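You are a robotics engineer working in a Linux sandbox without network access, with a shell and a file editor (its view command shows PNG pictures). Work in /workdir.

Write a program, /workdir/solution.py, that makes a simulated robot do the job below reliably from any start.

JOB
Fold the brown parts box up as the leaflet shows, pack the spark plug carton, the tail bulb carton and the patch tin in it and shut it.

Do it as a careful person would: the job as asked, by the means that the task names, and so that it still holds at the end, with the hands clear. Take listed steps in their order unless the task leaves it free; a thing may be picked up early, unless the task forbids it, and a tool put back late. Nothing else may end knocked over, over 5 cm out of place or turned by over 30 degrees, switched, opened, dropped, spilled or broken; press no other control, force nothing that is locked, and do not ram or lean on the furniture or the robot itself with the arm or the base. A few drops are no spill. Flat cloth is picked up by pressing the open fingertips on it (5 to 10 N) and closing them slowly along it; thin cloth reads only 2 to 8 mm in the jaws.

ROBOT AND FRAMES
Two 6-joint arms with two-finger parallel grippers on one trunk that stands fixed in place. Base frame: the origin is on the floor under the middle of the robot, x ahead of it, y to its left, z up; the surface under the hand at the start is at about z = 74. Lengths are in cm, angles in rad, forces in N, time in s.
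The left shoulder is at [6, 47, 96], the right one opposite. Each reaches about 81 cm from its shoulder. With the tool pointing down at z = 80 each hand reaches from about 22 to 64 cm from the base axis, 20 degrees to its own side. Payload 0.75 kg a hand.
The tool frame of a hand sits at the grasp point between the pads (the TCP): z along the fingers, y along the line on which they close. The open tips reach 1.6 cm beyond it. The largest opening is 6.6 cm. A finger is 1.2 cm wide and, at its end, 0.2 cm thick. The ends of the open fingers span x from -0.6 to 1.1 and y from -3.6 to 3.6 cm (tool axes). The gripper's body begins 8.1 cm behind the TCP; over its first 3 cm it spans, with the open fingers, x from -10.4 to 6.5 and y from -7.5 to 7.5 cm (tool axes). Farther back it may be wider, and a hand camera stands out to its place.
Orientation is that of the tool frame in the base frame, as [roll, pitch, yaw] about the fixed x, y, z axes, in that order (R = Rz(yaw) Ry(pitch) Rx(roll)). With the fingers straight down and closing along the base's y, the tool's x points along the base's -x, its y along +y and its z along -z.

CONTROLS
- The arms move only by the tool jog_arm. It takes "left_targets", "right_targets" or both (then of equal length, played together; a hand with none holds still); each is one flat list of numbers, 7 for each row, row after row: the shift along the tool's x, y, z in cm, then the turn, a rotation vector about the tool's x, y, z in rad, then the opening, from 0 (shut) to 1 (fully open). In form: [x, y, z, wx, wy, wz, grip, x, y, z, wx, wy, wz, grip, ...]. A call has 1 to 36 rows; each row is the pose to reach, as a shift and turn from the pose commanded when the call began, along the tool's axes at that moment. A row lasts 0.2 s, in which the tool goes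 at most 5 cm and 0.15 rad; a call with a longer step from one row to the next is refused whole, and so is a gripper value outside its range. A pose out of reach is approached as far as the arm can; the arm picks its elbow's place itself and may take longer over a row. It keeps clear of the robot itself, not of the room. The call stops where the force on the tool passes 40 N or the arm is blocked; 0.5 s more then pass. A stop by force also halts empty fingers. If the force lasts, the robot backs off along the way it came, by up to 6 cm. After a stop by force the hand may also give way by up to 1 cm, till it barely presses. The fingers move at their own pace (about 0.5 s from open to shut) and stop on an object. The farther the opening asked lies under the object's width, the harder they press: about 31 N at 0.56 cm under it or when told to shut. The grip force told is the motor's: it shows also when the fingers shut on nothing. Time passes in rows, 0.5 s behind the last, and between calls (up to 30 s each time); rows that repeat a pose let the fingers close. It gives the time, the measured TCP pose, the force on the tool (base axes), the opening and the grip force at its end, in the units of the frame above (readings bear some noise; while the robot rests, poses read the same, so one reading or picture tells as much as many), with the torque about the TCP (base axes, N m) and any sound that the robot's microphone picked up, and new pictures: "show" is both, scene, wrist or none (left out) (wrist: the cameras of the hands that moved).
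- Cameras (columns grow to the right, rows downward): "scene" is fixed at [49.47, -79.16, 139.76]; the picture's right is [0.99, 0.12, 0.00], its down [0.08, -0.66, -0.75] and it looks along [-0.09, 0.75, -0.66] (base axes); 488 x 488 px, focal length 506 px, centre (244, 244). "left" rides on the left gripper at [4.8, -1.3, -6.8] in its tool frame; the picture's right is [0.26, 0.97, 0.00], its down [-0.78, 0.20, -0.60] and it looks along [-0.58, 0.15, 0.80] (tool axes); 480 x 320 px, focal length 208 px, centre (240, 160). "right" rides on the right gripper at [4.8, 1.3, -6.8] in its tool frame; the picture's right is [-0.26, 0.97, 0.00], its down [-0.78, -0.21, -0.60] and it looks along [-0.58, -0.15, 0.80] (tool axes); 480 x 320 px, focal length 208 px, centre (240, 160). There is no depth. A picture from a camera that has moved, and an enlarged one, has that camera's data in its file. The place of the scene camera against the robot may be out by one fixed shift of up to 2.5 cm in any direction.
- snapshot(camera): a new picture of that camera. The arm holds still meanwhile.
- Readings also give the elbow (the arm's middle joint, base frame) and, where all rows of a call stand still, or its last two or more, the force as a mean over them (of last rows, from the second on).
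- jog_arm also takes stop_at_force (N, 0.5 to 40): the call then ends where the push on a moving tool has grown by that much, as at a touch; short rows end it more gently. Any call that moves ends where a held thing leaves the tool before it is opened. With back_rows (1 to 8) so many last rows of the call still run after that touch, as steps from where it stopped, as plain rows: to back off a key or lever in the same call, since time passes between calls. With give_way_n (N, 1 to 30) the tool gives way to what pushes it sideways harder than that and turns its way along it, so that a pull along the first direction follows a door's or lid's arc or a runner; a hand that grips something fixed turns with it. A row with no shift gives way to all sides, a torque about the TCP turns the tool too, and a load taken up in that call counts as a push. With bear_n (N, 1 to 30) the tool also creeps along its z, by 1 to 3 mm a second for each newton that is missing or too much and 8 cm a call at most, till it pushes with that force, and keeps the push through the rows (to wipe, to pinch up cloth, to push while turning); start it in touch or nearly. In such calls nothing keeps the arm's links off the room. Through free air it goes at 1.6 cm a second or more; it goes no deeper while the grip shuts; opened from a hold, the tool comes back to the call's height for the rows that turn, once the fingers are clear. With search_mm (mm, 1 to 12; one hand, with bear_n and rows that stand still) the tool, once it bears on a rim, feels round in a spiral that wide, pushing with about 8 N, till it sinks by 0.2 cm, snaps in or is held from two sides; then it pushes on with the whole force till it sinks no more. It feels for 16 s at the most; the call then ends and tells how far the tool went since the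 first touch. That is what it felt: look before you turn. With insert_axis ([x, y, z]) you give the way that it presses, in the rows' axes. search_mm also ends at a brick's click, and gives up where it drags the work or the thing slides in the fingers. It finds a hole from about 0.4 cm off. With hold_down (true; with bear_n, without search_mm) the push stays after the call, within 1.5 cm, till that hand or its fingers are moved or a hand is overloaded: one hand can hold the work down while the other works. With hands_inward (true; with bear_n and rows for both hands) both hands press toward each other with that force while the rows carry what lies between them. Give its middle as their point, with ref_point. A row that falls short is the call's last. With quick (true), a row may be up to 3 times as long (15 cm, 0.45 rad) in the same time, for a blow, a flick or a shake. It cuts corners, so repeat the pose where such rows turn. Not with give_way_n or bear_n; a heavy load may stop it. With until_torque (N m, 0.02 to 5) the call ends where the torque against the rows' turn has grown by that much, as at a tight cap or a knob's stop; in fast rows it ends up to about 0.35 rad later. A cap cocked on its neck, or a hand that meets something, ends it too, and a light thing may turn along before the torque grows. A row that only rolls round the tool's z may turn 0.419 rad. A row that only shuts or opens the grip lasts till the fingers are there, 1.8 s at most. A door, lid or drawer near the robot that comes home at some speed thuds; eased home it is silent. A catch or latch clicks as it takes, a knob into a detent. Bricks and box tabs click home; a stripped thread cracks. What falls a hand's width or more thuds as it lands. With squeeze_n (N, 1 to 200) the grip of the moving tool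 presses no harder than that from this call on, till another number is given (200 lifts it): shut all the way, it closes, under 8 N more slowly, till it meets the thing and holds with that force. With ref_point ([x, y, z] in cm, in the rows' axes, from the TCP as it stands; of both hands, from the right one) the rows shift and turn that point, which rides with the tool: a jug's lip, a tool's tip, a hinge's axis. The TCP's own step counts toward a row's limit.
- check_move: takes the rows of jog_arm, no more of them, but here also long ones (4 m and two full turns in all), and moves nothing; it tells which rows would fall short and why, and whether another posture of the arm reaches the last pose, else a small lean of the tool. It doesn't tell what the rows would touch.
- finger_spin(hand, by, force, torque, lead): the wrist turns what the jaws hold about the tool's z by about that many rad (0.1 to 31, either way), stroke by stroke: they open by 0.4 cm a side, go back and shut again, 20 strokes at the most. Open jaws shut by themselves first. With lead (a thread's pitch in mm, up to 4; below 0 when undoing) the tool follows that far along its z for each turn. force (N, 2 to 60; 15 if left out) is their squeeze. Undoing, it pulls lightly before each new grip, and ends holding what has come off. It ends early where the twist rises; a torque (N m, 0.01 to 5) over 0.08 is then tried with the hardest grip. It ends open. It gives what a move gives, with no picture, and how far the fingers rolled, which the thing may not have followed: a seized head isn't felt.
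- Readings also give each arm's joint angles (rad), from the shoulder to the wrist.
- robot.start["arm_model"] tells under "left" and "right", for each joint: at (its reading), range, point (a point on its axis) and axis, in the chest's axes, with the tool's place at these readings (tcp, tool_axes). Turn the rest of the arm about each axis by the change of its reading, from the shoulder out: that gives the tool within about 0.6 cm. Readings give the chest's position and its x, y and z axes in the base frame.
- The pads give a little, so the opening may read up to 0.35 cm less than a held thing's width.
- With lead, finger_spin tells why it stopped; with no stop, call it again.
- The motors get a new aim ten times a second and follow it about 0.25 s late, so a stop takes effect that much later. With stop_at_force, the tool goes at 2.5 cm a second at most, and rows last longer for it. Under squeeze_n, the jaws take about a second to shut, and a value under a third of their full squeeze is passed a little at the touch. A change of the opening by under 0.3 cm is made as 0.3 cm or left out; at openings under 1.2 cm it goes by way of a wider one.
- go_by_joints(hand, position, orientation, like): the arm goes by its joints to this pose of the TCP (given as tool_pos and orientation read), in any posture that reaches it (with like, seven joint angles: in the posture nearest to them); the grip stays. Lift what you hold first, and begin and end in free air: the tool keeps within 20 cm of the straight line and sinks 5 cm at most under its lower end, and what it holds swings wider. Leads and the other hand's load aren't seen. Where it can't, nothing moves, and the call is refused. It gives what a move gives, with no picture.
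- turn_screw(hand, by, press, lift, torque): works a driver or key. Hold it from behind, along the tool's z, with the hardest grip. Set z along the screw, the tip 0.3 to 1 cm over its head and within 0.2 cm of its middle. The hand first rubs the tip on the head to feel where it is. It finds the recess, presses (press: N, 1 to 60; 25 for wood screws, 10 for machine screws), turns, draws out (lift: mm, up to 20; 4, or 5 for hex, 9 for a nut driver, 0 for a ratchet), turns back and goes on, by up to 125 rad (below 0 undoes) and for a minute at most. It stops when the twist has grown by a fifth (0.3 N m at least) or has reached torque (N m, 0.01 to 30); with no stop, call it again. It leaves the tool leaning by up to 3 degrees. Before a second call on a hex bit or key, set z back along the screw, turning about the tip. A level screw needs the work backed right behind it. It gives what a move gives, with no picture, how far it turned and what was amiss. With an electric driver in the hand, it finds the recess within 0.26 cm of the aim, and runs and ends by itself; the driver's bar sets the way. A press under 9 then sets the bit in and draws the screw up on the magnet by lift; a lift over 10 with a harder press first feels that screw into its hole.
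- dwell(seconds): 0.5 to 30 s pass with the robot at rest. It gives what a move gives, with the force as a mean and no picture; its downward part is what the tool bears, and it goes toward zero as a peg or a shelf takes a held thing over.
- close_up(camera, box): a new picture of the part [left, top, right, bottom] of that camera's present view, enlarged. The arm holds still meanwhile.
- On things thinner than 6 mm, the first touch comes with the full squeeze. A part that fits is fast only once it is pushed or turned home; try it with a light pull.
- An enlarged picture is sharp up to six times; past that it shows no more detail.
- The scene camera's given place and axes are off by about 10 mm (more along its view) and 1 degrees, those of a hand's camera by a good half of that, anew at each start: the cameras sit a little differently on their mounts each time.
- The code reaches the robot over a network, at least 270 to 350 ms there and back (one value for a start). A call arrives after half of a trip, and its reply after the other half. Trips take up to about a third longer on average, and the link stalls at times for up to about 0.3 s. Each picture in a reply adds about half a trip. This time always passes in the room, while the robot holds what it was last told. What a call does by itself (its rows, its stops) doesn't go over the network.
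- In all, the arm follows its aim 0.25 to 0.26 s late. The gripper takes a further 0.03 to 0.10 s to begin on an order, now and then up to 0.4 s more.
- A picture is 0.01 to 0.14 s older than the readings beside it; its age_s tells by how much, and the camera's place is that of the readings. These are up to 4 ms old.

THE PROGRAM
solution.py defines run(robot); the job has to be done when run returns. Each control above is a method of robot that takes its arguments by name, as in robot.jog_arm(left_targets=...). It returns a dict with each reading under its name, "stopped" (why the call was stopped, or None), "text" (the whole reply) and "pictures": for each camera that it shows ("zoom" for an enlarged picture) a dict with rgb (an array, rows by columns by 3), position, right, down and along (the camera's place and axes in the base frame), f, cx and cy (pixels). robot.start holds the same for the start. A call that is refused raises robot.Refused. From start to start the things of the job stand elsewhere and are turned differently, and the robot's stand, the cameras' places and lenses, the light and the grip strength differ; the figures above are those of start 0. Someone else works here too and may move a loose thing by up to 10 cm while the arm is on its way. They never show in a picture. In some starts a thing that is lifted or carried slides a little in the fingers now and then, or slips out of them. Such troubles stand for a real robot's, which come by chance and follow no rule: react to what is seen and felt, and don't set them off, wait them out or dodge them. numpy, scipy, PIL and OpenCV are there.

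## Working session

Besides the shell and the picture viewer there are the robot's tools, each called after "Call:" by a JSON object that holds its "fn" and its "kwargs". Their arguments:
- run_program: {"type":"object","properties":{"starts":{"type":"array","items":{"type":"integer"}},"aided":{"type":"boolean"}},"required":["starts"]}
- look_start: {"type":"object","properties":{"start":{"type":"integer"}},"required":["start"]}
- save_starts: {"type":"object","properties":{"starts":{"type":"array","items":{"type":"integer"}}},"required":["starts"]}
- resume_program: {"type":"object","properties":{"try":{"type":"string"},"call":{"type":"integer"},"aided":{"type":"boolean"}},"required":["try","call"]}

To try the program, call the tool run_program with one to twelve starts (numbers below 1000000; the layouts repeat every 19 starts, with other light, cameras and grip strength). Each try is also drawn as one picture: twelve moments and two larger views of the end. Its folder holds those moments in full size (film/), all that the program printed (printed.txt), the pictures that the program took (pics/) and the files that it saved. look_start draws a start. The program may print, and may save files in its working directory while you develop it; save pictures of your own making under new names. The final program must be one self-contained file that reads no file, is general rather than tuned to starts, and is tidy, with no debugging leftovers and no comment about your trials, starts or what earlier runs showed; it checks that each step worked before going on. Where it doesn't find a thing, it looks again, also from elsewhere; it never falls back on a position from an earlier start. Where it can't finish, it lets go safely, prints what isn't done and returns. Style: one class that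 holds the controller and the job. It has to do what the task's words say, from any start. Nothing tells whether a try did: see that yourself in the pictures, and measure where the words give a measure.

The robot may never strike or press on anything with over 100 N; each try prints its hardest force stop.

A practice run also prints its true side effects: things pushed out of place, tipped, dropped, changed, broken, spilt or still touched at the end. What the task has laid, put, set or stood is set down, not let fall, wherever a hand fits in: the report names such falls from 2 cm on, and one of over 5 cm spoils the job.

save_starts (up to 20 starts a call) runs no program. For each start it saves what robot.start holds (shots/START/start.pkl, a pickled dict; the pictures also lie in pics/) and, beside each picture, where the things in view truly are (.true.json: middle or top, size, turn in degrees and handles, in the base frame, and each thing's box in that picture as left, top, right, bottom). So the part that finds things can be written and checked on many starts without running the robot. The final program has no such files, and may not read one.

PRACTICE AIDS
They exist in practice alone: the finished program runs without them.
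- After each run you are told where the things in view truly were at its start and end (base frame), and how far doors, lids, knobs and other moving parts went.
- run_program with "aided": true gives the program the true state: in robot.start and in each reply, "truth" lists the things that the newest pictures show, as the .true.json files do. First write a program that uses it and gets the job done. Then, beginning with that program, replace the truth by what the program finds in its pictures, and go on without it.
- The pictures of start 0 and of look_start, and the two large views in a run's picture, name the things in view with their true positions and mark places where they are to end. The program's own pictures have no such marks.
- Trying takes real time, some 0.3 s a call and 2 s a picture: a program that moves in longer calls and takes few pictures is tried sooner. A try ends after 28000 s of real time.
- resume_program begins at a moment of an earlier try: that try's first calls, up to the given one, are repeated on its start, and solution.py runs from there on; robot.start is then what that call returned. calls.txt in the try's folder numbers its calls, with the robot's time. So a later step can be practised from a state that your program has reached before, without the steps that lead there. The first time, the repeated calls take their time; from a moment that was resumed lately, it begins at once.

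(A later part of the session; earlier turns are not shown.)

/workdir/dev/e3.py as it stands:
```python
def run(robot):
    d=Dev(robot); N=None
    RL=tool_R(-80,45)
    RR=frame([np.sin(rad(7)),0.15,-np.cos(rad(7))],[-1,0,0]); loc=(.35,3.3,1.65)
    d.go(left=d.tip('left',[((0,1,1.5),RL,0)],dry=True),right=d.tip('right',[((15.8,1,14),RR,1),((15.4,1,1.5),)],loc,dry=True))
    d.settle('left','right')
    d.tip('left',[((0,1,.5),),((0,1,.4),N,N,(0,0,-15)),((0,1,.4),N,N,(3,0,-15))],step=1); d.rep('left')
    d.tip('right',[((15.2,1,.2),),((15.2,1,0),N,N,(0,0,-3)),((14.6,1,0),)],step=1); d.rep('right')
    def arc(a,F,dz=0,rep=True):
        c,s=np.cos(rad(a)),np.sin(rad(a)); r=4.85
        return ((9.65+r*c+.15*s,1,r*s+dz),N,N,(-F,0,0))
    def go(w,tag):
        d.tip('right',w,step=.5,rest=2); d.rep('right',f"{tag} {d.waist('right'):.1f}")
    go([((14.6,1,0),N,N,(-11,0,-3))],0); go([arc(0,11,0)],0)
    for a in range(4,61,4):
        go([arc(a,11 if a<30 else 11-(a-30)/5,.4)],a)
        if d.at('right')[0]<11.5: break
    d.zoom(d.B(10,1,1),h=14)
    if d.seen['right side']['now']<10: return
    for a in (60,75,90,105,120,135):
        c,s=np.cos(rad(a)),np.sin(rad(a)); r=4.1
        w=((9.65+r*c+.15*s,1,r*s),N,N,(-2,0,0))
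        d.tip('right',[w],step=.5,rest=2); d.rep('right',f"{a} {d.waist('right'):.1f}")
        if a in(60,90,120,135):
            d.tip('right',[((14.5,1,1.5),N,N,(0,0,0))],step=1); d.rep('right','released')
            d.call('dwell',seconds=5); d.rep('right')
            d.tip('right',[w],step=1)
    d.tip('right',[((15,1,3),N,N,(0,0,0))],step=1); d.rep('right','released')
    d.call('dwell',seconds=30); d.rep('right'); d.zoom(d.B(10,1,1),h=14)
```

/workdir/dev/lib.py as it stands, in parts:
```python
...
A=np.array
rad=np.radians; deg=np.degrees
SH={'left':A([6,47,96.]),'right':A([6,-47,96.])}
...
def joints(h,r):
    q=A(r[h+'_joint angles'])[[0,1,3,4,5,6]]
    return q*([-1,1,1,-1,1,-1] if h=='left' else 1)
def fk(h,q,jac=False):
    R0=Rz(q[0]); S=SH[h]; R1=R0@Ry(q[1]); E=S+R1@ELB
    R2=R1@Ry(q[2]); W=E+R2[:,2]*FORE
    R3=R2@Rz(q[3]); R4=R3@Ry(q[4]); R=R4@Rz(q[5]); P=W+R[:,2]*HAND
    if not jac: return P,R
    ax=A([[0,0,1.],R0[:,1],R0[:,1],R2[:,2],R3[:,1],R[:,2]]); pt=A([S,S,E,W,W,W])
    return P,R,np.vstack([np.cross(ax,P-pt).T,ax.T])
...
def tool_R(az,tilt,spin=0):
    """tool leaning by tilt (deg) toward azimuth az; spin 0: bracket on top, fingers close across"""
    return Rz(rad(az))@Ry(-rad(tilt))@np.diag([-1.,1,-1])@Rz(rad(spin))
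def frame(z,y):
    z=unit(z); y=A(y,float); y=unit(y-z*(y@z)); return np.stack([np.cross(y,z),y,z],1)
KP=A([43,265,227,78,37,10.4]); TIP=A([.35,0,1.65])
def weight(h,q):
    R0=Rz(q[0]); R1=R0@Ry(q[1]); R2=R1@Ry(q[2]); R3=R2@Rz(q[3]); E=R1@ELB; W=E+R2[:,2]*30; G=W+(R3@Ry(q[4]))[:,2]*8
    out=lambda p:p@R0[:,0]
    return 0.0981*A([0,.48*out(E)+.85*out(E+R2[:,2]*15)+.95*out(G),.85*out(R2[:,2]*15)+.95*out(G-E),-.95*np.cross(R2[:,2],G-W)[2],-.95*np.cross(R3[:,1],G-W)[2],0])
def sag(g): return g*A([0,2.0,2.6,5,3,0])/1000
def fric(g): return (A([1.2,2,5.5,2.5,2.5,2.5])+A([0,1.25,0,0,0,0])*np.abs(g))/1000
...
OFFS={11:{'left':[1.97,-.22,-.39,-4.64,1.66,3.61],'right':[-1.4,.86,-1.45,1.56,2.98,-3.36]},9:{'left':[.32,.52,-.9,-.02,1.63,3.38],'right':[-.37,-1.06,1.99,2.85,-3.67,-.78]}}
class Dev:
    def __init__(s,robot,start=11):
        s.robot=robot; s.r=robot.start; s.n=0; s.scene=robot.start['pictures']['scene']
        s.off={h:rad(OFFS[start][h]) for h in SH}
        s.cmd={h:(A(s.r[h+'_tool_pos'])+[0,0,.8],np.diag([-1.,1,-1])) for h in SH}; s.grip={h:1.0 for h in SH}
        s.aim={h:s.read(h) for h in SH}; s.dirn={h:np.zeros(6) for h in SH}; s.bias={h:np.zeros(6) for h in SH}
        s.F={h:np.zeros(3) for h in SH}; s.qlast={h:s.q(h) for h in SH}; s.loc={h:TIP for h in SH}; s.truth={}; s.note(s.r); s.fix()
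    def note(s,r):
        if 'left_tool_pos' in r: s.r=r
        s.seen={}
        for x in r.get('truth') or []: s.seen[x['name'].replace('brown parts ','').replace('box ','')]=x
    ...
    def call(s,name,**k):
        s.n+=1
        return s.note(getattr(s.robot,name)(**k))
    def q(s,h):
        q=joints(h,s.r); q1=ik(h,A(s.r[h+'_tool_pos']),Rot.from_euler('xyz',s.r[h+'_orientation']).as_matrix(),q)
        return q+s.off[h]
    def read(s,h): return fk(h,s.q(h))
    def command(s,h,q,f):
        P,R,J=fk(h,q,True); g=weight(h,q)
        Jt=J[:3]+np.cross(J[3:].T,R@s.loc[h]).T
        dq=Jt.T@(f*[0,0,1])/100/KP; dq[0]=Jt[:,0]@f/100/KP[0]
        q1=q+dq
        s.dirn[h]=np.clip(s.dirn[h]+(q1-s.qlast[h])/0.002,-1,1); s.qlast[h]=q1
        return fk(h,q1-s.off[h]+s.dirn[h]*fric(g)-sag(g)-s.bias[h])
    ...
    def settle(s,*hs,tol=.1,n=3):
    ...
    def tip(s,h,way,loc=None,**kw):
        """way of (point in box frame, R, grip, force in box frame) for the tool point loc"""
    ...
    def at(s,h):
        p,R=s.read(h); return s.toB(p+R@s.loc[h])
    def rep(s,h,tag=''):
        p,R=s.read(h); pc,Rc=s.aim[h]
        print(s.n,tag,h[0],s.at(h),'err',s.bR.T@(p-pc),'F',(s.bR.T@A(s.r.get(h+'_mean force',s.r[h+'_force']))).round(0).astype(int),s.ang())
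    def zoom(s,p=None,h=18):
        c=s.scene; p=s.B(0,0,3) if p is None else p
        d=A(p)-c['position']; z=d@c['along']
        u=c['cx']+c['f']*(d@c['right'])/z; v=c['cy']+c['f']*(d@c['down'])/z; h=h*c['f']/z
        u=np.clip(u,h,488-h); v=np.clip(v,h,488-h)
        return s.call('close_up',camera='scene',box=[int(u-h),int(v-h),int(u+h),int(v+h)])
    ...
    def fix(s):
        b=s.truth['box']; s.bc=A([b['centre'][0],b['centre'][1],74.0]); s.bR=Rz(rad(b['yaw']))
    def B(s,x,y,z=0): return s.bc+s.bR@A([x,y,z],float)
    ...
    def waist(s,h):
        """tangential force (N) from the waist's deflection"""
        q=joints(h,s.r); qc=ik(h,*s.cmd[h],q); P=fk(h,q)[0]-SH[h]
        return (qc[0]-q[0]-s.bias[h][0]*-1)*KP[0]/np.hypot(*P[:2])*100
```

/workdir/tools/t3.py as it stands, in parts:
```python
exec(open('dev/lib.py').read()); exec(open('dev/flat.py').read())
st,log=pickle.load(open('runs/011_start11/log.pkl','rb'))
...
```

Call:
{"fn": "run_program", "kwargs": {"starts": [11], "aided": true}}

```text
start 11: the program ran to its end; ended at 23 s after 11 calls; force stops 0; side effects: kit box is still touched; picture: runs/023_start11/film.png
truly, at the start (base frame, cm): brown parts box middle [44.5, 6.3, 74.1], turned 180.0 degrees; spark plug carton middle [37.9, 43.3, 75.2], turned -113.0 degrees; brown parts box inside top [44.5, 6.1, 74.3], turned 180.0 degrees; tail bulb carton middle [64.9, 19.1, 75.3], turned 61.0 degrees; patch tin middle [54.6, -40.4, 75.0], turned -101.0 degrees; brown parts box right lid wing middle [33.2, -13.9, 74.1], turned to 0.0 degrees (shut 90.0, open 0.0); brown parts box right back ear middle [32.2, -3.8, 74.1], turned to 0.0 degrees (shut 90.0, open 0.0); brown parts box lid middle [44.3, -13.6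, 74.1], turned to 0.0 degrees (shut 90.0, open 0.0); brown parts box right front ear middle [32.3, 16.6, 74.1], turned to -0.0 degrees (shut 90.0, open 0.0); brown parts box back wall middle [44.4, -3.9, 74.1], turned to -0.0 degrees (shut 90.0, open 0.0); brown parts box inner wall middle [44.6, 22.3, 74.1], turned to -0.0 degrees (shut 90.0, open 0.0); brown parts box lid flap middle [44.3, -22.9, 74.1], turned to 0.0 degrees (shut 90.0, open 0.0); brown parts box wall top middle [44.6, 19.4, 74.1], turned to -0.0 degrees (shut 90.0, open 0.0); brown parts box front wall middle [44.5, 16.5, 74.1], turned to -0.0 degrees (shut 90.0, open 0.0); brown parts box right side middle [32.3, 6.4, 74.1], turned to 0.0 degrees (shut 90.0, open 0.0); brown parts box left lid wing middle [55.5, -14.0, 74.1], turned to 0.0 degrees (shut 90.0, open 0.0)
truly, at the end (base frame, cm): brown parts box middle [45.3, 6.3, 74.1], turned -180.0 degrees; spark plug carton middle [37.9, 43.3, 75.2], turned -113.0 degrees; brown parts box inside top [45.3, 6.1, 74.3], turned -180.0 degrees; tail bulb carton middle [64.9, 19.1, 75.3], turned 61.0 degrees; patch tin middle [54.6, -40.4, 75.0], turned -101.0 degrees; brown parts box right side middle [33.1, 6.2, 74.2], turned to 0.7 degrees (shut 90.0, open 0.0); brown parts box back wall middle [45.4, -4.0, 74.2], turned to 0.0 degrees (shut 90.0, open 0.0); brown parts box right back ear middle [33.2, -4.0, 74.2], turned to 0.0 degrees (shut 90.0, open 0.0); brown parts box front wall middle [45.3, 16.5, 74.2], turned to 0.1 degrees (shut 90.0, open 0.0); brown parts box left side middle [57.5, 6.3, 74.2], turned to 0.0 degrees (shut 90.0, open 0.0); brown parts box wall top middle [45.2, 19.4, 74.2], turned to 0.0 degrees (shut 90.0, open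 0.0); brown parts box right front ear middle [33.1, 16.4, 74.2], turned to 0.0 degrees (shut 90.0, open 0.0); brown parts box inner wall middle [45.2, 22.2, 74.2], turned to -0.0 degrees (shut 90.0, open 0.0); brown parts box left back ear middle [57.6, -3.8, 74.2], turned to 0.1 degrees (shut 90.0, open 0.0); brown parts box lid middle [45.4, -13.7, 74.2], turned to -0.0 degrees (shut 90.0, open 0.0); brown parts box left front ear middle [57.5, 16.6, 74.2], turned to 0.0 degrees (shut 90.0, open 0.0)
truly, parts that move: brown parts box right lid wing turns from 90 (shut) to 0 (open) degrees: 0 at the start, 0 to 0 on the way, 0 at the end; brown parts box right back ear turns from 90 (shut) to 0 (open) degrees: 0 at the start, 0 to 0 on the way, 0 at the end; brown parts box lid turns from 90 (shut) to 0 (open) degrees: 0 at the start, 0 to 0 on the way, -0 at the end; brown parts box right front ear turns from 90 (shut) to 0 (open) degrees: -0 at the start, -0 to -0 on the way, 0 at the end; brown parts box back wall turns from 90 (shut) to 0 (open) degrees: -0 at the start, -0 to -0 on the way, 0 at the end; brown parts box inner wall turns from 90 (shut) to 0 (open) degrees: -0 at the start, -0 to -0 on the way, -0 at the end; brown parts box lid flap turns from 90 (shut) to 0 (open) degrees: 0 at the start, 0 to 0 on the way, 0 at the end; brown parts box wall top turns from 90 (shut) to 0 (open) degrees: -0 at the start, -0 to -0 on the way, 0 at the end
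5  l [-0.06  0.94  0.76] err [-0.03 -0.06  0.36] F [ 2 -7 26]  box(-0.0,0.1,0.1) y180 t0
6  r [14.45  1.07 -0.01] err [-0.16  0.04 -0.02] F [1 3 1]  box(-0.0,0.1,0.1) y180 t0
7 0 -7.7 r [13.71  1.51 -0.02] err [-0.95  0.63 -0.11] F [14 -1  5]  box(-0.7,-0.0,0.1) y-180 t0
8 0 -7.7 r [13.65  1.55 -0.02] err [-0.91  0.66 -0.12] F [14  0 -1] Rs=1 box(-0.8,-0.0,0.1) y-180 t0
9 4 -7.7 r [13.69  1.54  0.37] err [-0.87  0.66 -0.47] F [12 -3 -3] Rs=5 box(-0.8,-0.0,0.1) y-180 t0
10 8 -0.3 r [7.86 4.41 1.2 ] err [-6.61  3.76  0.12] F [ 1 -1 -2] Rs=1 box(-0.8,-0.0,0.1) y-180 t0
```

```bash
cd /workdir; python3 - <<'E'
s=open('dev/lib.py').read()
s=s.replace("""        dq=Jt.T@(f*[0,0,1])/100/KP; dq[0]=Jt[:,0]@f/100/KP[0]
""","""        dq=Jt.T@(f*[s.full,s.full,1])/100/KP; dq[0]=Jt[:,0]@f/100/KP[0]
""").replace("class Dev:\n","class Dev:\n    full=1\n")
open('dev/lib.py','w').write(s)
s=open('dev/e3.py').read()
a=s.index("    go([((14.6,1,0),N,N,(-11"); b=s.index("        if d.at('right')[0]<11.5")
s=s[:a]+"""    go([((14.6,1,0),N,N,(-7,0,-3))],0); go([arc(0,7,0)],0)
    for a in range(4,61,4):
        go([arc(a,7 if a<30 else 7-(a-30)/8,.4)],a)
"""+s[b:]
s=s.replace("(3,0,-15)","(2,0,-15)")
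open('dev/e3.py','w').write(s)
E
cat dev/lib.py dev/e3.py > solution.py
```

```text
(no output)
```

Call:
{"fn": "run_program", "kwargs": {"starts": [11], "aided": true}}

```text
start 11: the program ran to its end; ended at 121 s after 39 calls; force stops 0; side effects: kit box is still touched; picture: runs/024_start11/film.png
truly, at the start (base frame, cm): brown parts box middle [44.5, 6.3, 74.1], turned 180.0 degrees; spark plug carton middle [37.9, 43.3, 75.2], turned -113.0 degrees; brown parts box inside top [44.5, 6.1, 74.3], turned 180.0 degrees; tail bulb carton middle [64.9, 19.1, 75.3], turned 61.0 degrees; patch tin middle [54.6, -40.4, 75.0], turned -101.0 degrees; brown parts box right lid wing middle [33.2, -13.9, 74.1], turned to 0.0 degrees (shut 90.0, open 0.0); brown parts box right back ear middle [32.2, -3.8, 74.1], turned to 0.0 degrees (shut 90.0, open 0.0); brown parts box lid middle [44.3, -13.6, 74.1], turned to 0.0 degrees (shut 90.0, open 0.0); brown parts box right front ear middle [32.3, 16.6, 74.1], turned to -0.0 degrees (shut 90.0, open 0.0); brown parts box back wall middle [44.4, -3.9, 74.1], turned to -0.0 degrees (shut 90.0, open 0.0); brown parts box inner wall middle [44.6, 22.3, 74.1], turned to -0.0 degrees (shut 90.0, open 0.0); brown parts box lid flap middle [44.3, -22.9, 74.1], turned to 0.0 degrees (shut 90.0, open 0.0); brown parts box wall top middle [44.6, 19.4, 74.1], turned to -0.0 degrees (shut 90.0, open 0.0); brown parts box front wall middle [44.5, 16.5, 74.1], turned to -0.0 degrees (shut 90.0, open 0.0); brown parts box right side middle [32.3, 6.4, 74.1], turned to 0.0 degrees (shut 90.0, open 0.0); brown parts box left lid wing middle [55.5, -14.0, 74.1], turned to 0.0 degrees (shut 90.0, open 0.0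)
truly, at the end (base frame, cm): brown parts box middle [45.2, 6.6, 74.1], turned 179.0 degrees; spark plug carton middle [37.9, 43.3, 75.2], turned -113.0 degrees; brown parts box inside top [45.2, 6.5, 74.3], turned 179.0 degrees; tail bulb carton middle [64.9, 19.1, 75.3], turned 61.0 degrees; patch tin middle [54.6, -40.4, 75.0], turned -101.0 degrees; brown parts box right side middle [33.0, 6.9, 74.9], turned to 16.3 degrees (shut 90.0, open 0.0); brown parts box right back ear middle [32.9, -3.3, 74.9], turned to -0.0 degrees (shut 90.0, open 0.0); brown parts box back wall middle [45.0, -3.6, 74.1], turned to 0.0 degrees (shut 90.0, open 0.0); brown parts box front wall middle [45.4, 16.9, 74.2], turned to 0.0 degrees (shut 90.0, open 0.0); brown parts box right front ear middle [33.3, 17.1, 74.9], turned to 0.0 degrees (shut 90.0, open 0.0); brown parts box left side middle [57.4, 6.4, 74.2], turned to 0.0 degrees (shut 90.0, open 0.0); brown parts box wall top middle [45.4, 19.8, 74.2], turned to -0.0 degrees (shut 90.0, open 0.0); brown parts box inner wall middle [45.5, 22.6, 74.2], turned to -0.0 degrees (shut 90.0, open 0.0); brown parts box left back ear middle [57.2, -3.8, 74.2], turned to 0.0 degrees (shut 90.0, open 0.0); brown parts box left front ear middle [57.6, 16.6, 74.2], turned to 0.0 degrees (shut 90.0, open 0.0); brown parts box right lid wing middle [33.6, -13.4, 74.2], turned to 0.0 degrees (shut 90.0, open 0.0)
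truly, parts that move: brown parts box right lid wing turns from 90 (shut) to 0 (open) degrees: 0 at the start, 0 to 0 on the way, 0 at the end; brown parts box right back ear turns from 90 (shut) to 0 (open) degrees: 0 at the start, 0 to 0 on the way, -0 at the end; brown parts box lid turns from 90 (shut) to 0 (open) degrees: 0 at the start, 0 to 0 on the way, -0 at the end; brown parts box right front ear turns from 90 (shut) to 0 (open) degrees: -0 at the start, -0 to -0 on the way, 0 at the end; brown parts box back wall turns from 90 (shut) to 0 (open) degrees: -0 at the start, -0 to -0 on the way, 0 at the end; brown parts box inner wall turns from 90 (shut) to 0 (open) degrees: -0 at the start, -0 to -0 on the way, -0 at the end; brown parts box lid flap turns from 90 (shut) to 0 (open) degrees: 0 at the start, 0 to 0 on the way, 0 at the end; brown parts box wall top turns from 90 (shut) to 0 (open) degrees: -0 at the start, -0 to -0 on the way, -0 at the end
.9   0.77  0.57] err [-0.6  -0.19 -0.16] F [ 9 -3 -3] Rs=7 box(-0.5,-0.1,0.1) y179 t0
10 8 -5.5 r [13.88  0.73  0.96] err [-0.59 -0.22 -0.1 ] F [ 8 -3 -4] Rs=11 box(-0.5,-0.1,0.1) y179 t0
11 12 -5.5 r [13.86  0.72  1.25] err [-0.57 -0.2  -0.16] F [ 8 -3 -4] Rs=14 box(-0.5,-0.1,0.1) y179 t0
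12 16 -5.4 r [13.73  0.74  1.64] err [-0.62 -0.18 -0.1 ] F [ 8 -3 -4] Rs=18 box(-0.5,-0.1,0.1) y179 t0
13 20 -5.3 r [13.48  0.76  2.11] err [-0.78 -0.14  0.06] F [ 8 -3 -3] Rs=24 box(-0.5,-0.1,0.1) y179 t0
14 24 -5.2 r [13.3   0.82  2.47] err [-0.84 -0.08  0.1 ] F [ 8 -2 -2] Rs=29 box(-0.5,-0.1,0.1) y179 t0
15 28 -5.0 r [12.97  0.79  3.12] err [-1.02 -0.11  0.46] F [ 8 -1  0] Rs=38 box(-0.5,-0.1,0.1) y179 t0
16 32 -4.5 r [12.6   0.83  3.49] err [-1.23 -0.04  0.54] F [ 8 -1  0] Rs=42 box(-0.5,-0.1,0.1) y179 t0
17 36 0.7 r [8.84 2.63 4.07] err [-4.78  1.9   0.87] F [ 4 -1  0] Rs=20 box(-0.5,-0.1,0.1) y179 t0
19 60 0.4 r [10.05  1.32  4.09] err [-1.76  0.42  0.57] F [2 4 1] Rs=20 box(-0.5,-0.1,0.1) y179 t0
20 released r [14.27  0.82  1.67] err [-0.23 -0.16  0.17] F [-3 -5 -2] Rs=18 box(-0.5,-0.1,0.1) y179 t0
21  r [14.29  0.86  1.75] err [-0.21 -0.12  0.26] F [-2 -4 -2] Rs=18 box(-0.5,-0.1,0.1) y179 t0
23 75 0.1 r [9.15 1.4  4.51] err [-1.68  0.5   0.58] F [2 5 0] Rs=18 box(-0.5,-0.1,0.1) y179 t0
24 90 -0.3 r [8.55 1.21 4.65] err [-1.24  0.33  0.56] F [6 9 2] Rs=18 box(-0.5,-0.1,0.1) y179 t0
25 released r [14.28  0.94  1.69] err [-0.21 -0.05  0.2 ] F [-2 -5 -2] Rs=18 box(-0.5,-0.1,0.1) y179 t0
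26  r [14.25  0.87  1.84] err [-0.24 -0.11  0.35] F [-2 -4 -1] Rs=18 box(-0.5,-0.1,0.1) y179 t0
28 105 -1.1 r [8.14 0.89 4.6 ] err [-0.59  0.03  0.64] F [11 13  3] Rs=18 box(-0.6,-0.2,0.1) y179 t0
29 120 -1.6 r [7.41 0.54 4.63] err [-0.31 -0.3   1.1 ] F [13 14  6] Rs=18 box(-0.7,-0.4,0.1) y179 t0
30 released r [14.2   0.95  1.75] err [-0.3  -0.03  0.25] F [-2 -4 -1] Rs=18 box(-0.7,-0.4,0.1) y179 t0
31  r [14.29  0.86  1.87] err [-0.21 -0.12  0.37] F [-1 -3 -1] Rs=18 box(-0.7,-0.4,0.1) y179 t0
33 135 -0.8 r [6.16 1.26 2.79] err [-0.7   0.3  -0.12] F [ 6  7 -3] Rs=18 box(-0.7,-0.4,0.1) y179 t0
34 released r [14.17  0.83  1.58] err [-0.32 -0.15  0.1 ] F [-2 -6 -2] Rs=16 box(-0.7,-0.4,0.1) y179 t0
35  r [14.13  0.83  1.7 ] err [-0.35 -0.15  0.22] F [-2 -4 -1] Rs=16 box(-0.7,-0.4,0.1) y179 t0
37 released r [14.7   0.88  3.21] err [-0.29 -0.11  0.21] F [-2 -4 -2] Rs=16 box(-0.7,-0.4,0.1) y179 t0
38  r [14.64  0.84  3.78] err [-0.34 -0.13  0.8 ] F [-1 -3 -1] Rs=16 box(-0.7,-0.3,0.1) y179 t0
```

```bash
cd /workdir; cat > dev/e3.py <<'E'
def run(robot):
    d=Dev(robot); N=None
    RL=tool_R(-80,45)
    RR=frame([np.sin(rad(7)),0.15,-np.cos(rad(7))],[-1,0,0]); loc=(.35,3.3,1.65)
    d.go(left=d.tip('left',[((0,1,1.5),RL,0)],dry=True),right=d.tip('right',[((15.8,1,14),RR,1),((15.4,1,1.5),)],loc,dry=True))
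    d.settle('left','right')
    d.tip('left',[((0,1,.5),),((0,1,.4),N,N,(0,0,-15)),((0,1,.4),N,N,(2,0,-15))],step=1)
    d.tip('right',[((15.2,1,.2),),((15.2,1,0),N,N,(0,0,-3)),((14.6,1,0),)],step=1)
    def arc(a,F,dz=0,rep=True):
        c,s=np.cos(rad(a)),np.sin(rad(a)); r=4.85
        return ((9.65+r*c+.15*s,1,r*s+dz),N,N,(-F,0,0))
    def go(w,tag):
        d.tip('right',w,step=.5,rest=2); d.rep('right',f"{tag} {d.waist('right'):.1f}")
    go([((14.6,1,0),N,N,(-6,0,-3)),arc(0,6,0)],0)
    go([arc(a,6,.4) for a in range(4,33,4)],32)
    go([arc(32,0,.4),((16,1,3),)],'off')
    d.tip('left',[((0,1,.5),N,N,(0,0,0)),((0,1,1.5),),((-2,-3,1.5),)]); d.fix()
    d.tip('left',[((-2,-3,.5),),((-2,-3,.4),N,N,(0,0,-12))],step=1)
    RR=frame([np.sin(rad(30)),0.35,-np.cos(rad(30))],[-1,0,0])
    d.tip('right',[((16,3,3),RR),((16,3,.5),)]); d.settle('right'); d.rep('right')
    for a in (20,40,60,75,90,105,120,135,150):
        c,s=np.cos(rad(a)),np.sin(rad(a)); r=4.0
        w=((9.65+r*c+.15*s,3,r*s-.15*c),N,N,(-1.5,0,0))
        go([w],a)
        if a>30:
            d.tip('right',[((9.65+r*np.cos(rad(a-40))+.5,3,max(.5,r*np.sin(rad(a-40))-.3)),N,N,(0,0,0))],step=1); d.rep('right','released')
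            d.tip('right',[w],step=1)
    d.zoom(d.B(10,1,1),h=14)
    d.tip('right',[((13,3,4),N,N,(0,0,0))],step=1); d.rep('right','released')
    d.call('dwell',seconds=30); d.rep('right'); d.zoom(d.B(10,1,1),h=14)
E
cat dev/lib.py dev/e3.py > solution.py
```

```text
(no output)
```

Call:
{"fn": "run_program", "kwargs": {"starts": [11], "aided": true}}

```text
start 11: the program ran to its end; ended at 116 s after 44 calls; force stops 0; side effects: kit box is still touched; picture: runs/025_start11/film.png
truly, at the start (base frame, cm): brown parts box middle [44.5, 6.3, 74.1], turned 180.0 degrees; spark plug carton middle [37.9, 43.3, 75.2], turned -113.0 degrees; brown parts box inside top [44.5, 6.1, 74.3], turned 180.0 degrees; tail bulb carton middle [64.9, 19.1, 75.3], turned 61.0 degrees; patch tin middle [54.6, -40.4, 75.0], turned -101.0 degrees; brown parts box right lid wing middle [33.2, -13.9, 74.1], turned to 0.0 degrees (shut 90.0, open 0.0); brown parts box right back ear middle [32.2, -3.8, 74.1], turned to 0.0 degrees (shut 90.0, open 0.0); brown parts box lid middle [44.3, -13.6, 74.1], turned to 0.0 degrees (shut 90.0, open 0.0); brown parts box right front ear middle [32.3, 16.6, 74.1], turned to -0.0 degrees (shut 90.0, open 0.0); brown parts box back wall middle [44.4, -3.9, 74.1], turned to -0.0 degrees (shut 90.0, open 0.0); brown parts box inner wall middle [44.6, 22.3, 74.1], turned to -0.0 degrees (shut 90.0, open 0.0); brown parts box lid flap middle [44.3, -22.9, 74.1], turned to 0.0 degrees (shut 90.0, open 0.0); brown parts box wall top middle [44.6, 19.4, 74.1], turned to -0.0 degrees (shut 90.0, open 0.0); brown parts box front wall middle [44.5, 16.5, 74.1], turned to -0.0 degrees (shut 90.0, open 0.0); brown parts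 box right side middle [32.3, 6.4, 74.1], turned to 0.0 degrees (shut 90.0, open 0.0); brown parts box left lid wing middle [55.5, -14.0, 74.1], turned to 0.0 degrees (shut 90.0, open 0.0)
truly, at the end (base frame, cm): brown parts box middle [45.1, 6.3, 74.1], turned 179.0 degrees; spark plug carton middle [37.9, 43.3, 75.2], turned -113.0 degrees; brown parts box inside top [45.1, 6.1, 74.3], turned 179.0 degrees; tail bulb carton middle [64.9, 19.1, 75.3], turned 61.0 degrees; patch tin middle [54.6, -40.4, 75.0], turned -101.0 degrees; brown parts box front wall middle [45.3, 16.5, 74.2], turned to 0.0 degrees (shut 90.0, open 0.0); brown parts box right side middle [32.8, 6.6, 74.1], turned to 0.0 degrees (shut 90.0, open 0.0); brown parts box right back ear middle [32.6, -3.6, 74.2], turned to 0.0 degrees (shut 90.0, open 0.0); brown parts box wall top middle [45.4, 19.4, 74.2], turned to -0.0 degrees (shut 90.0, open 0.0); brown parts box left side middle [57.3, 6.0, 74.2], turned to 0.0 degrees (shut 90.0, open 0.0); brown parts box inner wall middle [45.4, 22.2, 74.2], turned to -0.0 degrees (shut 90.0, open 0.0); brown parts box left front ear middle [57.5, 16.2, 74.2], turned to 0.0 degrees (shut 90.0, open 0.0); brown parts box back wall middle [44.8, -3.9, 74.1], turned to 0.0 degrees (shut 90.0, open 0.0); brown parts box right front ear middle [33.1, 16.8, 74.2], turned to 0.0 degrees (shut 90.0, open 0.0); brown parts box right lid wing middle [33.4, -13.7, 74.2], turned to 0.0 degrees (shut 90.0, open 0.0); brown parts box left back ear middle [57.0, -4.2, 74.2], turned to 0.0 degrees (shut 90.0, open 0.0)
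truly, parts that move: brown parts box right lid wing turns from 90 (shut) to 0 (open) degrees: 0 at the start, 0 to 0 on the way, 0 at the end; brown parts box right back ear turns from 90 (shut) to 0 (open) degrees: 0 at the start, 0 to 0 on the way, 0 at the end; brown parts box lid turns from 90 (shut) to 0 (open) degrees: 0 at the start, 0 to 0 on the way, -0 at the end; brown parts box right front ear turns from 90 (shut) to 0 (open) degrees: -0 at the start, -0 to -0 on the way, 0 at the end; brown parts box back wall turns from 90 (shut) to 0 (open) degrees: -0 at the start, -0 to -0 on the way, 0 at the end; brown parts box inner wall turns from 90 (shut) to 0 (open) degrees: -0 at the start, -0 to -0 on the way, -0 at the end; brown parts box lid flap turns from 90 (shut) to 0 (open) degrees: 0 at the start, 0 to 0 on the way, 0 at the end; brown parts box wall top turns from 90 (shut) to 0 (open) degrees: -0 at the start, -0 to -0 on the way, -0 at the end
7 0 -4.9 r [14.07  0.81  0.55] err [-0.42 -0.17  0.56] F [11  5 -2] Rs=7 box(-0.4,-0.1,0.1) y179 t0
8 32 0.0 r [9.57 2.63 3.11] err [-4.22  1.84  0.2 ] F [-1 -1 -2]  box(-0.4,-0.1,0.1) y179 t0
9 off 0.4 r [15.75  1.14  2.82] err [-0.25  0.14 -0.18] F [-2 -5 -2]  box(-0.4,-0.1,0.1) y179 t0
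15  r [16.14  3.05  0.27] err [ 0.13  0.03 -0.24] F [ 0  0 -1]  box(-0.1,0.1,0.1) y179 t0
16 20 -0.0 r [12.56  3.54  0.92] err [-0.9   0.56 -0.31] F [1 2 1]  box(-0.1,0.1,0.1) y179 t0
17 40 -0.4 r [12.21  3.43  1.93] err [-0.6   0.42 -0.53] F [ 0 -1 -2]  box(-0.1,0.1,0.1) y179 t0
18 released r [13.94  2.96  0.42] err [-0.2  -0.07 -0.07] F [0 1 4]  box(-0.1,0.1,0.1) y179 t0
20 60 -0.1 r [11.13  3.51  2.94] err [-0.68  0.51 -0.47] F [ 0  0 -2]  box(-0.1,0.1,0.1) y179 t0
21 released r [13.96  3.01  0.76] err [ 0.04 -0.   -0.31] F [0 0 0]  box(-0.1,0.1,0.1) y179 t0
23 75 -0.2 r [10.05  3.38  3.61] err [-0.78  0.4  -0.23] F [ 0  1 -1]  box(-0.1,0.1,0.1) y179 t0
24 released r [13.58  3.    1.79] err [ 0.15 -0.01 -0.21] F [0 0 0]  box(-0.1,0.1,0.1) y179 t0
26 90 -0.3 r [9.18 3.38 3.77] err [-0.63  0.4  -0.24] F [1 3 1]  box(-0.1,0.1,0.1) y179 t0
27 released r [12.96  3.09  2.21] err [ 0.23  0.04 -0.56] F [ 0 -3 -3]  box(-0.1,0.1,0.1) y179 t0
29 105 -0.4 r [8.16 3.38 3.74] err [-0.61  0.38 -0.17] F [2 3 1]  box(-0.1,0.1,0.1) y179 t0
30 released r [11.91  2.99  2.88] err [ 0.07 -0.02 -0.44] F [-2 -2 -2]  box(-0.1,0.1,0.1) y179 t0
32 120 -0.3 r [7.04 3.42 3.28] err [-0.73  0.44 -0.26] F [1 3 1]  box(-0.1,0.1,0.1) y179 t0
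33 released r [10.94  2.94  3.17] err [ 0.08 -0.09 -0.47] F [-1 -3 -2]  box(-0.1,0.1,0.1) y179 t0
35 135 -0.3 r [6.2  3.42 2.8 ] err [-0.73  0.42 -0.14] F [2 2 1]  box(-0.1,0.1,0.1) y179 t0
36 released r [9.96 3.01 3.17] err [ 0.15 -0.02 -0.51] F [-2 -3 -1]  box(-0.1,0.1,0.1) y179 t0
38 150 -0.2 r [5.56 3.43 1.92] err [-0.71  0.45 -0.22] F [1 2 1]  box(-0.1,0.1,0.1) y179 t0
39 released r [8.91 2.96 3.03] err [ 0.1  -0.05 -0.45] F [-2 -2 -2]  box(-0.1,0.1,0.1) y179 t0
42 released r [13.04  3.12  3.41] err [ 0.03  0.09 -0.59] F [-2 -4 -2]  box(-0.1,0.1,0.1) y179 t0
43  r [12.99  3.17  3.91] err [-0.01  0.16 -0.08] F [-1 -2 -1]  box(-0.2,0.1,0.1) y179 t0
```

```bash
cd /workdir; python3 - <<'E'
s=open('dev/e3.py').read()
a=s.index("    go([((14.6,1,0),N,N,(-6"); b=s.index("    go([arc(32,0,.4)")
s=s[:a]+"""    go([((14.6,1,0),N,N,(-7,0,-3))],0); go([arc(0,7,0)],0)
    for a in range(4,33,4):
        go([arc(a,7 if a<30 else 7-(a-30)/8,.4)],a)
"""+s[b:]
open('dev/e3.py','w').write(s)
E
cat dev/lib.py dev/e3.py > solution.py
```

```text
(no output)
```

Call:
{"fn": "run_program", "kwargs": {"starts": [11], "aided": true}}

```text
start 11: the program ran to its end; ended at 125 s after 51 calls; force stops 0; side effects: kit box is still touched; picture: runs/026_start11/film.png
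truly, at the start (base frame, cm): brown parts box middle [44.5, 6.3, 74.1], turned 180.0 degrees; spark plug carton middle [37.9, 43.3, 75.2], turned -113.0 degrees; brown parts box inside top [44.5, 6.1, 74.3], turned 180.0 degrees; tail bulb carton middle [64.9, 19.1, 75.3], turned 61.0 degrees; patch tin middle [54.6, -40.4, 75.0], turned -101.0 degrees; brown parts box right lid wing middle [33.2, -13.9, 74.1], turned to 0.0 degrees (shut 90.0, open 0.0); brown parts box right back ear middle [32.2, -3.8, 74.1], turned to 0.0 degrees (shut 90.0, open 0.0); brown parts box lid middle [44.3, -13.6, 74.1], turned to 0.0 degrees (shut 90.0, open 0.0); brown parts box right front ear middle [32.3, 16.6, 74.1], turned to -0.0 degrees (shut 90.0, open 0.0); brown parts box back wall middle [44.4, -3.9, 74.1], turned to -0.0 degrees (shut 90.0, open 0.0); brown parts box inner wall middle [44.6, 22.3, 74.1], turned to -0.0 degrees (shut 90.0, open 0.0); brown parts box lid flap middle [44.3, -22.9, 74.1], turned to 0.0 degrees (shut 90.0, open 0.0); brown parts box wall top middle [44.6, 19.4, 74.1], turned to -0.0 degrees (shut 90.0, open 0.0); brown parts box front wall middle [44.5, 16.5, 74.1], turned to -0.0 degrees (shut 90.0, open 0.0); brown parts box right side middle [32.3, 6.4, 74.1], turned to 0.0 degrees (shut 90.0, open 0.0); brown parts box left lid wing middle [55.5, -14.0, 74.1], turned to 0.0 degrees (shut 90.0, open 0.0)
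truly, at the end (base frame, cm): brown parts box middle [45.4, 6.4, 74.1], turned 178.0 degrees; spark plug carton middle [37.9, 43.3, 75.2], turned -113.0 degrees; brown parts box inside top [45.4, 6.2, 74.3], turned 178.0 degrees; tail bulb carton middle [64.9, 19.1, 75.3], turned 61.0 degrees; patch tin middle [54.6, -40.4, 75.0], turned -101.0 degrees; brown parts box front wall middle [45.6, 16.6, 74.2], turned to 0.0 degrees (shut 90.0, open 0.0); brown parts box right side middle [33.1, 6.7, 74.2], turned to 1.0 degrees (shut 90.0, open 0.0); brown parts box right back ear middle [32.9, -3.5, 74.2], turned to -0.0 degrees (shut 90.0, open 0.0); brown parts box wall top middle [45.7, 19.5, 74.2], turned to -0.0 degrees (shut 90.0, open 0.0); brown parts box left side middle [57.6, 6.0, 74.2], turned to 0.0 degrees (shut 90.0, open 0.0); brown parts box inner wall middle [45.8, 22.3, 74.2], turned to -0.0 degrees (shut 90.0, open 0.0); brown parts box left front ear middle [57.8, 16.3, 74.2], turned to 0.0 degrees (shut 90.0, open 0.0); brown parts box back wall middle [45.1, -3.9, 74.1], turned to 0.0 degrees (shut 90.0, open 0.0); brown parts box right front ear middle [33.4, 16.9, 74.2], turned to -0.0 degrees (shut 90.0, open 0.0); brown parts box right lid wing middle [33.7, -13.6, 74.2], turned to 0.0 degrees (shut 90.0, open 0.0); brown parts box left back ear middle [57.3, -4.1, 74.2], turned to 0.0 degrees (shut 90.0, open 0.0)
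truly, parts that move: brown parts box right lid wing turns from 90 (shut) to 0 (open) degrees: 0 at the start, 0 to 0 on the way, 0 at the end; brown parts box right back ear turns from 90 (shut) to 0 (open) degrees: 0 at the start, 0 to 0 on the way, -0 at the end; brown parts box lid turns from 90 (shut) to 0 (open) degrees: 0 at the start, 0 to 0 on the way, -0 at the end; brown parts box right front ear turns from 90 (shut) to 0 (open) degrees: -0 at the start, -0 to -0 on the way, -0 at the end; brown parts box back wall turns from 90 (shut) to 0 (open) degrees: -0 at the start, -0 to -0 on the way, 0 at the end; brown parts box inner wall turns from 90 (shut) to 0 (open) degrees: -0 at the start, -0 to -0 on the way, -0 at the end; brown parts box lid flap turns from 90 (shut) to 0 (open) degrees: 0 at the start, 0 to 0 on the way, 0 at the end; brown parts box wall top turns from 90 (shut) to 0 (open) degrees: -0 at the start, -0 to -0 on the way, -0 at the end
-2] Rs=1 box(-0.7,-0.2,0.1) y179 t0
13 20 0.3 r [9.07 2.75 2.65] err [-5.13  2.03  0.67] F [ 0 -1 -2] Rs=1 box(-0.7,-0.2,0.1) y179 t0
14 24 0.1 r [9.07 2.78 2.83] err [-5.01  2.05  0.53] F [ 0  0 -2] Rs=1 box(-0.7,-0.2,0.1) y179 t0
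15 28 0.0 r [8.95 2.71 3.14] err [-4.99  1.97  0.54] F [ 0  0 -2] Rs=1 box(-0.7,-0.2,0.1) y179 t0
16 32 0.1 r [8.92 2.67 3.42] err [-4.86  1.93  0.53] F [-1 -1 -2] Rs=1 box(-0.7,-0.2,0.1) y179 t0
17 off 0.4 r [15.69  0.92  3.14] err [-0.31 -0.07  0.15] F [-2 -5 -1] Rs=1 box(-0.7,-0.2,0.1) y179 t0
22  r [16.05  2.96  0.45] err [ 0.03 -0.04 -0.06] F [ 1  0 -1] Rs=1 box(-0.1,0.1,0.1) y178 t0
23 20 0.1 r [12.44  3.59  1.19] err [-1.01  0.62 -0.03] F [1 2 1] Rs=1 box(-0.1,0.1,0.1) y178 t0
24 40 -0.1 r [12.08  3.48  2.21] err [-0.73  0.5  -0.25] F [ 0  0 -2] Rs=1 box(-0.1,0.1,0.1) y178 t0
25 released r [13.93  3.05  0.52] err [-0.22  0.06  0.02] F [ 0 -1  2] Rs=1 box(-0.1,0.1,0.1) y178 t0
27 60 -0.1 r [10.94  3.52  3.14] err [-0.83  0.54 -0.25] F [ 0  0 -2] Rs=1 box(-0.1,0.1,0.1) y178 t0
28 released r [13.94  3.07  0.87] err [ 0.03  0.06 -0.2 ] F [0 0 0] Rs=1 box(-0.1,0.1,0.1) y178 t0
30 75 0.0 r [9.92 3.55 3.86] err [-0.9   0.57  0.03] F [ 0  1 -1] Rs=1 box(-0.1,0.1,0.1) y178 t0
31 released r [13.23  3.07  2.04] err [-0.18  0.07  0.06] F [ 0 -1  0] Rs=1 box(-0.1,0.1,0.1) y178 t0
33 90 -0.0 r [8.87 3.45 4.03] err [-0.92  0.48  0.03] F [1 3 0] Rs=1 box(-0.1,0.1,0.1) y178 t0
34 released r [12.64  3.05  2.53] err [-0.08  0.04 -0.23] F [-2 -3 -2] Rs=1 box(-0.1,0.1,0.1) y178 t0
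36 105 -0.0 r [7.94 3.5  3.92] err [-0.82  0.53  0.01] F [1 3 1] Rs=1 box(-0.1,0.1,0.1) y178 t0
37 released r [11.86  2.99  3.02] err [ 0.03 -0.01 -0.3 ] F [-1 -4 -1] Rs=1 box(-0.1,0.1,0.1) y178 t0
39 120 0.1 r [6.73 3.56 3.64] err [-1.04  0.6   0.1 ] F [1 2 1] Rs=1 box(-0.1,0.1,0.1) y178 t0
40 released r [10.75  3.11  3.37] err [-0.11  0.11 -0.29] F [-1 -4 -2] Rs=1 box(-0.1,0.1,0.1) y178 t0
42 135 -0.1 r [6.04 3.59 2.97] err [-0.87  0.63  0.04] F [1 2 1] Rs=1 box(-0.1,0.1,0.1) y178 t0
43 released r [9.69 3.16 3.29] err [-0.11  0.14 -0.39] F [-1 -3 -2] Rs=1 box(-0.1,0.1,0.1) y178 t0
45 150 0.1 r [5.22 3.51 2.16] err [-1.03  0.55  0.03] F [2 3 1] Rs=1 box(-0.1,0.1,0.1) y178 t0
46 released r [8.61 2.96 3.2 ] err [-0.18 -0.05 -0.26] F [-1 -3 -2] Rs=1 box(-0.1,0.1,0.1) y178 t0
49 released r [12.88  3.07  3.85] err [-0.12  0.09 -0.15] F [-1 -3 -3] Rs=1 box(-0.1,0.1,0.1) y178 t0
50  r [12.96  3.05  4.28] err [-0.02  0.06  0.28] F [-1 -1 -1] Rs=1 box(-0.2,0.1,0.1) y178 t0
```

```bash
cd /workdir; cat >> dev/lib.py <<'E'
    def resync(s,up=4):
        """after a resume: lift both hands and tie the commanded pose to the readings"""
        a={}
        for h in SH:
            R=Rot.from_euler('xyz',s.r[h+'_orientation']).as_matrix(); s.grip[h]=round(min(1,max(0,s.r[h+'_width']/6.59)),2)
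            a[h+'_targets']=[float(x) for k in(1,2,3,3) for x in [*(R.T@A([0,0,up*k/3])),0,0,0,s.grip[h]]]
        s.call('jog_arm',**a)
        for h in SH:
            p=list(s.r[h+'_tool_pos']); o=list(s.r[h+'_orientation'])
            s.call('go_by_joints',hand=h,position=p,orientation=o,like=s.r[h+'_joint angles'])
            s.cmd[h]=(A(p),Rot.from_euler('xyz',o).as_matrix()); s.aim[h]=s.read(h); s.qlast[h]=s.q(h); s.F[h]=np.zeros(3)
E
sed -i "s/s.scene=robot.start\['pictures'\]\['scene'\]/s.scene=robot.start['pictures'].get('scene') or pickle.load(open(f'\/workdir\/shots\/{start}\/start.pkl','rb'))['pictures']['scene']/" dev/lib.py
cat > dev/e7.py <<'E'
def run(robot):
    d=Dev(robot); N=None; d.resync()
    loc=(.35,3.3,1.65); d.loc['right']=A(loc)
    def go(w,tag):
        d.tip('right',w,step=.5,rest=2); d.rep('right',f"{tag} {d.waist('right'):.1f}")
    RR=frame([np.sin(rad(30)),0.35,-np.cos(rad(30))],[-1,0,0])
    d.tip('right',[((16,3,7),),((16,3,3),RR)])
    d.tip('left',[((-2,-3,1.5),tool_R(-80,45))]); d.settle('left')
    d.tip('left',[((-2,-3,.5),),((-2,-3,.4),N,N,(0,0,-12))],step=1)
    d.tip('right',[((16,3,.5),)]); d.settle('right'); d.rep('right')
    for a in (20,40,60,75,90,105,120,135,150):
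        c,s=np.cos(rad(a)),np.sin(rad(a)); r=4.0
        w=((9.65+r*c+.15*s,3,r*s-.15*c),N,N,(-1.5,0,0))
        go([w],a)
        if a>30:
            d.tip('right',[((9.65+r*np.cos(rad(a-40))+.5,3,max(.5,r*np.sin(rad(a-40))-.3)),N,N,(0,0,0))],step=1); d.rep('right','released')
            d.tip('right',[w],step=1)
    d.zoom(d.B(10,1,1),h=14)
    d.tip('right',[((13,3,4),N,N,(0,0,0))],step=1); d.rep('right','released')
    d.call('dwell',seconds=30); d.rep('right'); d.zoom(d.B(10,1,1),h=14)
E
cat dev/lib.py dev/e7.py > solution.py
```

```text
(no output)
```

Call:
{"fn": "resume_program", "kwargs": {"try": "runs/024_start11", "call": 17, "aided": true}}

```text
start 11: the program crashed; ended at 34 s after 2 calls; force stops 0; side effects: none; picture: runs/027_start11/film.png
truly, at the start (base frame, cm): brown parts box middle [44.5, 6.3, 74.1], turned 180.0 degrees; spark plug carton middle [37.9, 43.3, 75.2], turned -113.0 degrees; brown parts box inside top [44.5, 6.1, 74.3], turned 180.0 degrees; tail bulb carton middle [64.9, 19.1, 75.3], turned 61.0 degrees; patch tin middle [54.6, -40.4, 75.0], turned -101.0 degrees; brown parts box right lid wing middle [33.2, -13.9, 74.1], turned to 0.0 degrees (shut 90.0, open 0.0); brown parts box right back ear middle [32.2, -3.8, 74.1], turned to 0.0 degrees (shut 90.0, open 0.0); brown parts box lid middle [44.3, -13.6, 74.1], turned to 0.0 degrees (shut 90.0, open 0.0); brown parts box right front ear middle [32.3, 16.6, 74.1], turned to -0.0 degrees (shut 90.0, open 0.0); brown parts box back wall middle [44.4, -3.9, 74.1], turned to -0.0 degrees (shut 90.0, open 0.0); brown parts box inner wall middle [44.6, 22.3, 74.1], turned to -0.0 degrees (shut 90.0, open 0.0); brown parts box lid flap middle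 [44.3, -22.9, 74.1], turned to 0.0 degrees (shut 90.0, open 0.0); brown parts box wall top middle [44.6, 19.4, 74.1], turned to -0.0 degrees (shut 90.0, open 0.0); brown parts box front wall middle [44.5, 16.5, 74.1], turned to -0.0 degrees (shut 90.0, open 0.0); brown parts box right side middle [32.3, 6.4, 74.1], turned to 0.0 degrees (shut 90.0, open 0.0); brown parts box left lid wing middle [55.5, -14.0, 74.1], turned to 0.0 degrees (shut 90.0, open 0.0)
truly, at the end (base frame, cm): brown parts box middle [43.4, 7.2, 74.2], turned 180.0 degrees; spark plug carton middle [37.9, 43.3, 75.2], turned -113.0 degrees; brown parts box inside top [43.4, 7.0, 74.3], turned 180.0 degrees; tail bulb carton middle [64.9, 19.1, 75.3], turned 61.0 degrees; patch tin middle [54.6, -40.4, 75.0], turned -101.0 degrees; brown parts box back wall middle [43.3, -3.1, 74.2], turned to 0.0 degrees (shut 90.0, open 0.0); brown parts box front wall middle [43.4, 17.4, 74.2], turned to 0.0 degrees (shut 90.0, open 0.0); brown parts box right side middle [31.3, 7.2, 75.0], turned to 19.9 degrees (shut 90.0, open 0.0); brown parts box right back ear middle [31.3, -3.0, 75.0], turned to 0.0 degrees (shut 90.0, open 0.0); brown parts box left side middle [55.6, 7.1, 74.2], turned to 0.0 degrees (shut 90.0, open 0.0); brown parts box wall top middle [43.4, 20.3, 74.2], turned to -0.0 degrees (shut 90.0, open 0.0); brown parts box right front ear middle [31.4, 17.4, 75.0], turned to 0.0 degrees (shut 90.0, open 0.0); brown parts box inner wall middle [43.4, 23.1, 74.2], turned to -0.0 degrees (shut 90.0, open 0.0); brown parts box left back ear middle [55.5, -3.1, 74.2], turned to 0.0 degrees (shut 90.0, open 0.0); brown parts box left front ear middle [55.6, 17.4, 74.2], turned to 0.0 degrees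 (shut 90.0, open 0.0); brown parts box lid middle [43.3, -12.8, 74.1], turned to -0.0 degrees (shut 90.0, open 0.0)
truly, parts that move: brown parts box right lid wing turns from 90 (shut) to 0 (open) degrees: 0 at the start, 0 to 0 on the way, 0 at the end; brown parts box right back ear turns from 90 (shut) to 0 (open) degrees: 0 at the start, 0 to 0 on the way, 0 at the end; brown parts box lid turns from 90 (shut) to 0 (open) degrees: 0 at the start, 0 to 0 on the way, -0 at the end; brown parts box right front ear turns from 90 (shut) to 0 (open) degrees: -0 at the start, -0 to -0 on the way, 0 at the end; brown parts box back wall turns from 90 (shut) to 0 (open) degrees: -0 at the start, -0 to -0 on the way, 0 at the end; brown parts box inner wall turns from 90 (shut) to 0 (open) degrees: -0 at the start, -0 to -0 on the way, -0 at the end; brown parts box lid flap turns from 90 (shut) to 0 (open) degrees: 0 at the start, 0 to 0 on the way, 0 at the end; brown parts box wall top turns from 90 (shut) to 0 (open) degrees: -0 at the start, -0 to -0 on the way, -0 at the end
Traceback (most recent call last):
  File "solution.py", line 178, in run
    d=Dev(robot); N=None; d.resync()
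                          ~~~~~~~~^^
  File "solution.py", line 175, in resync
    s.call('go_by_joints',hand=h,position=p,orientation=o,like=s.r[h+'_joint angles'])
    ~~~~~~^^^^^^^^^^^^^^^^^^^^^^^^^^^^^^^^^^^^^^^^^^^^^^^^^^^^^^^^^^^^^^^^^^^^^^^^^^^^
  File "solution.py", line 72, in call
    return s.note(getattr(s.robot,name)(**k))
                  ~~~~~~~~~~~~~~~~~~~~~^^^^^
Refused: it found no way there; nothing moved
```

```bash
cd /workdir; python3 - <<'E'
s=open('dev/lib.py').read()
a=s.index("            p=list(s.r[h+'_tool_pos']); o=")
s=s[:a]+"""            q=joints(h,s.r); g=weight(h,q); s.dirn[h]=A([0,-1,0,0,0,0.])
            s.cmd[h]=fk(h,q-sag(g)+s.dirn[h]*fric(g)); s.aim[h]=s.read(h); s.qlast[h]=s.q(h); s.F[h]=np.zeros(3)
"""
open('dev/lib.py','w').write(s)
E
cat dev/lib.py dev/e7.py > solution.py
```

```text
(no output)
```

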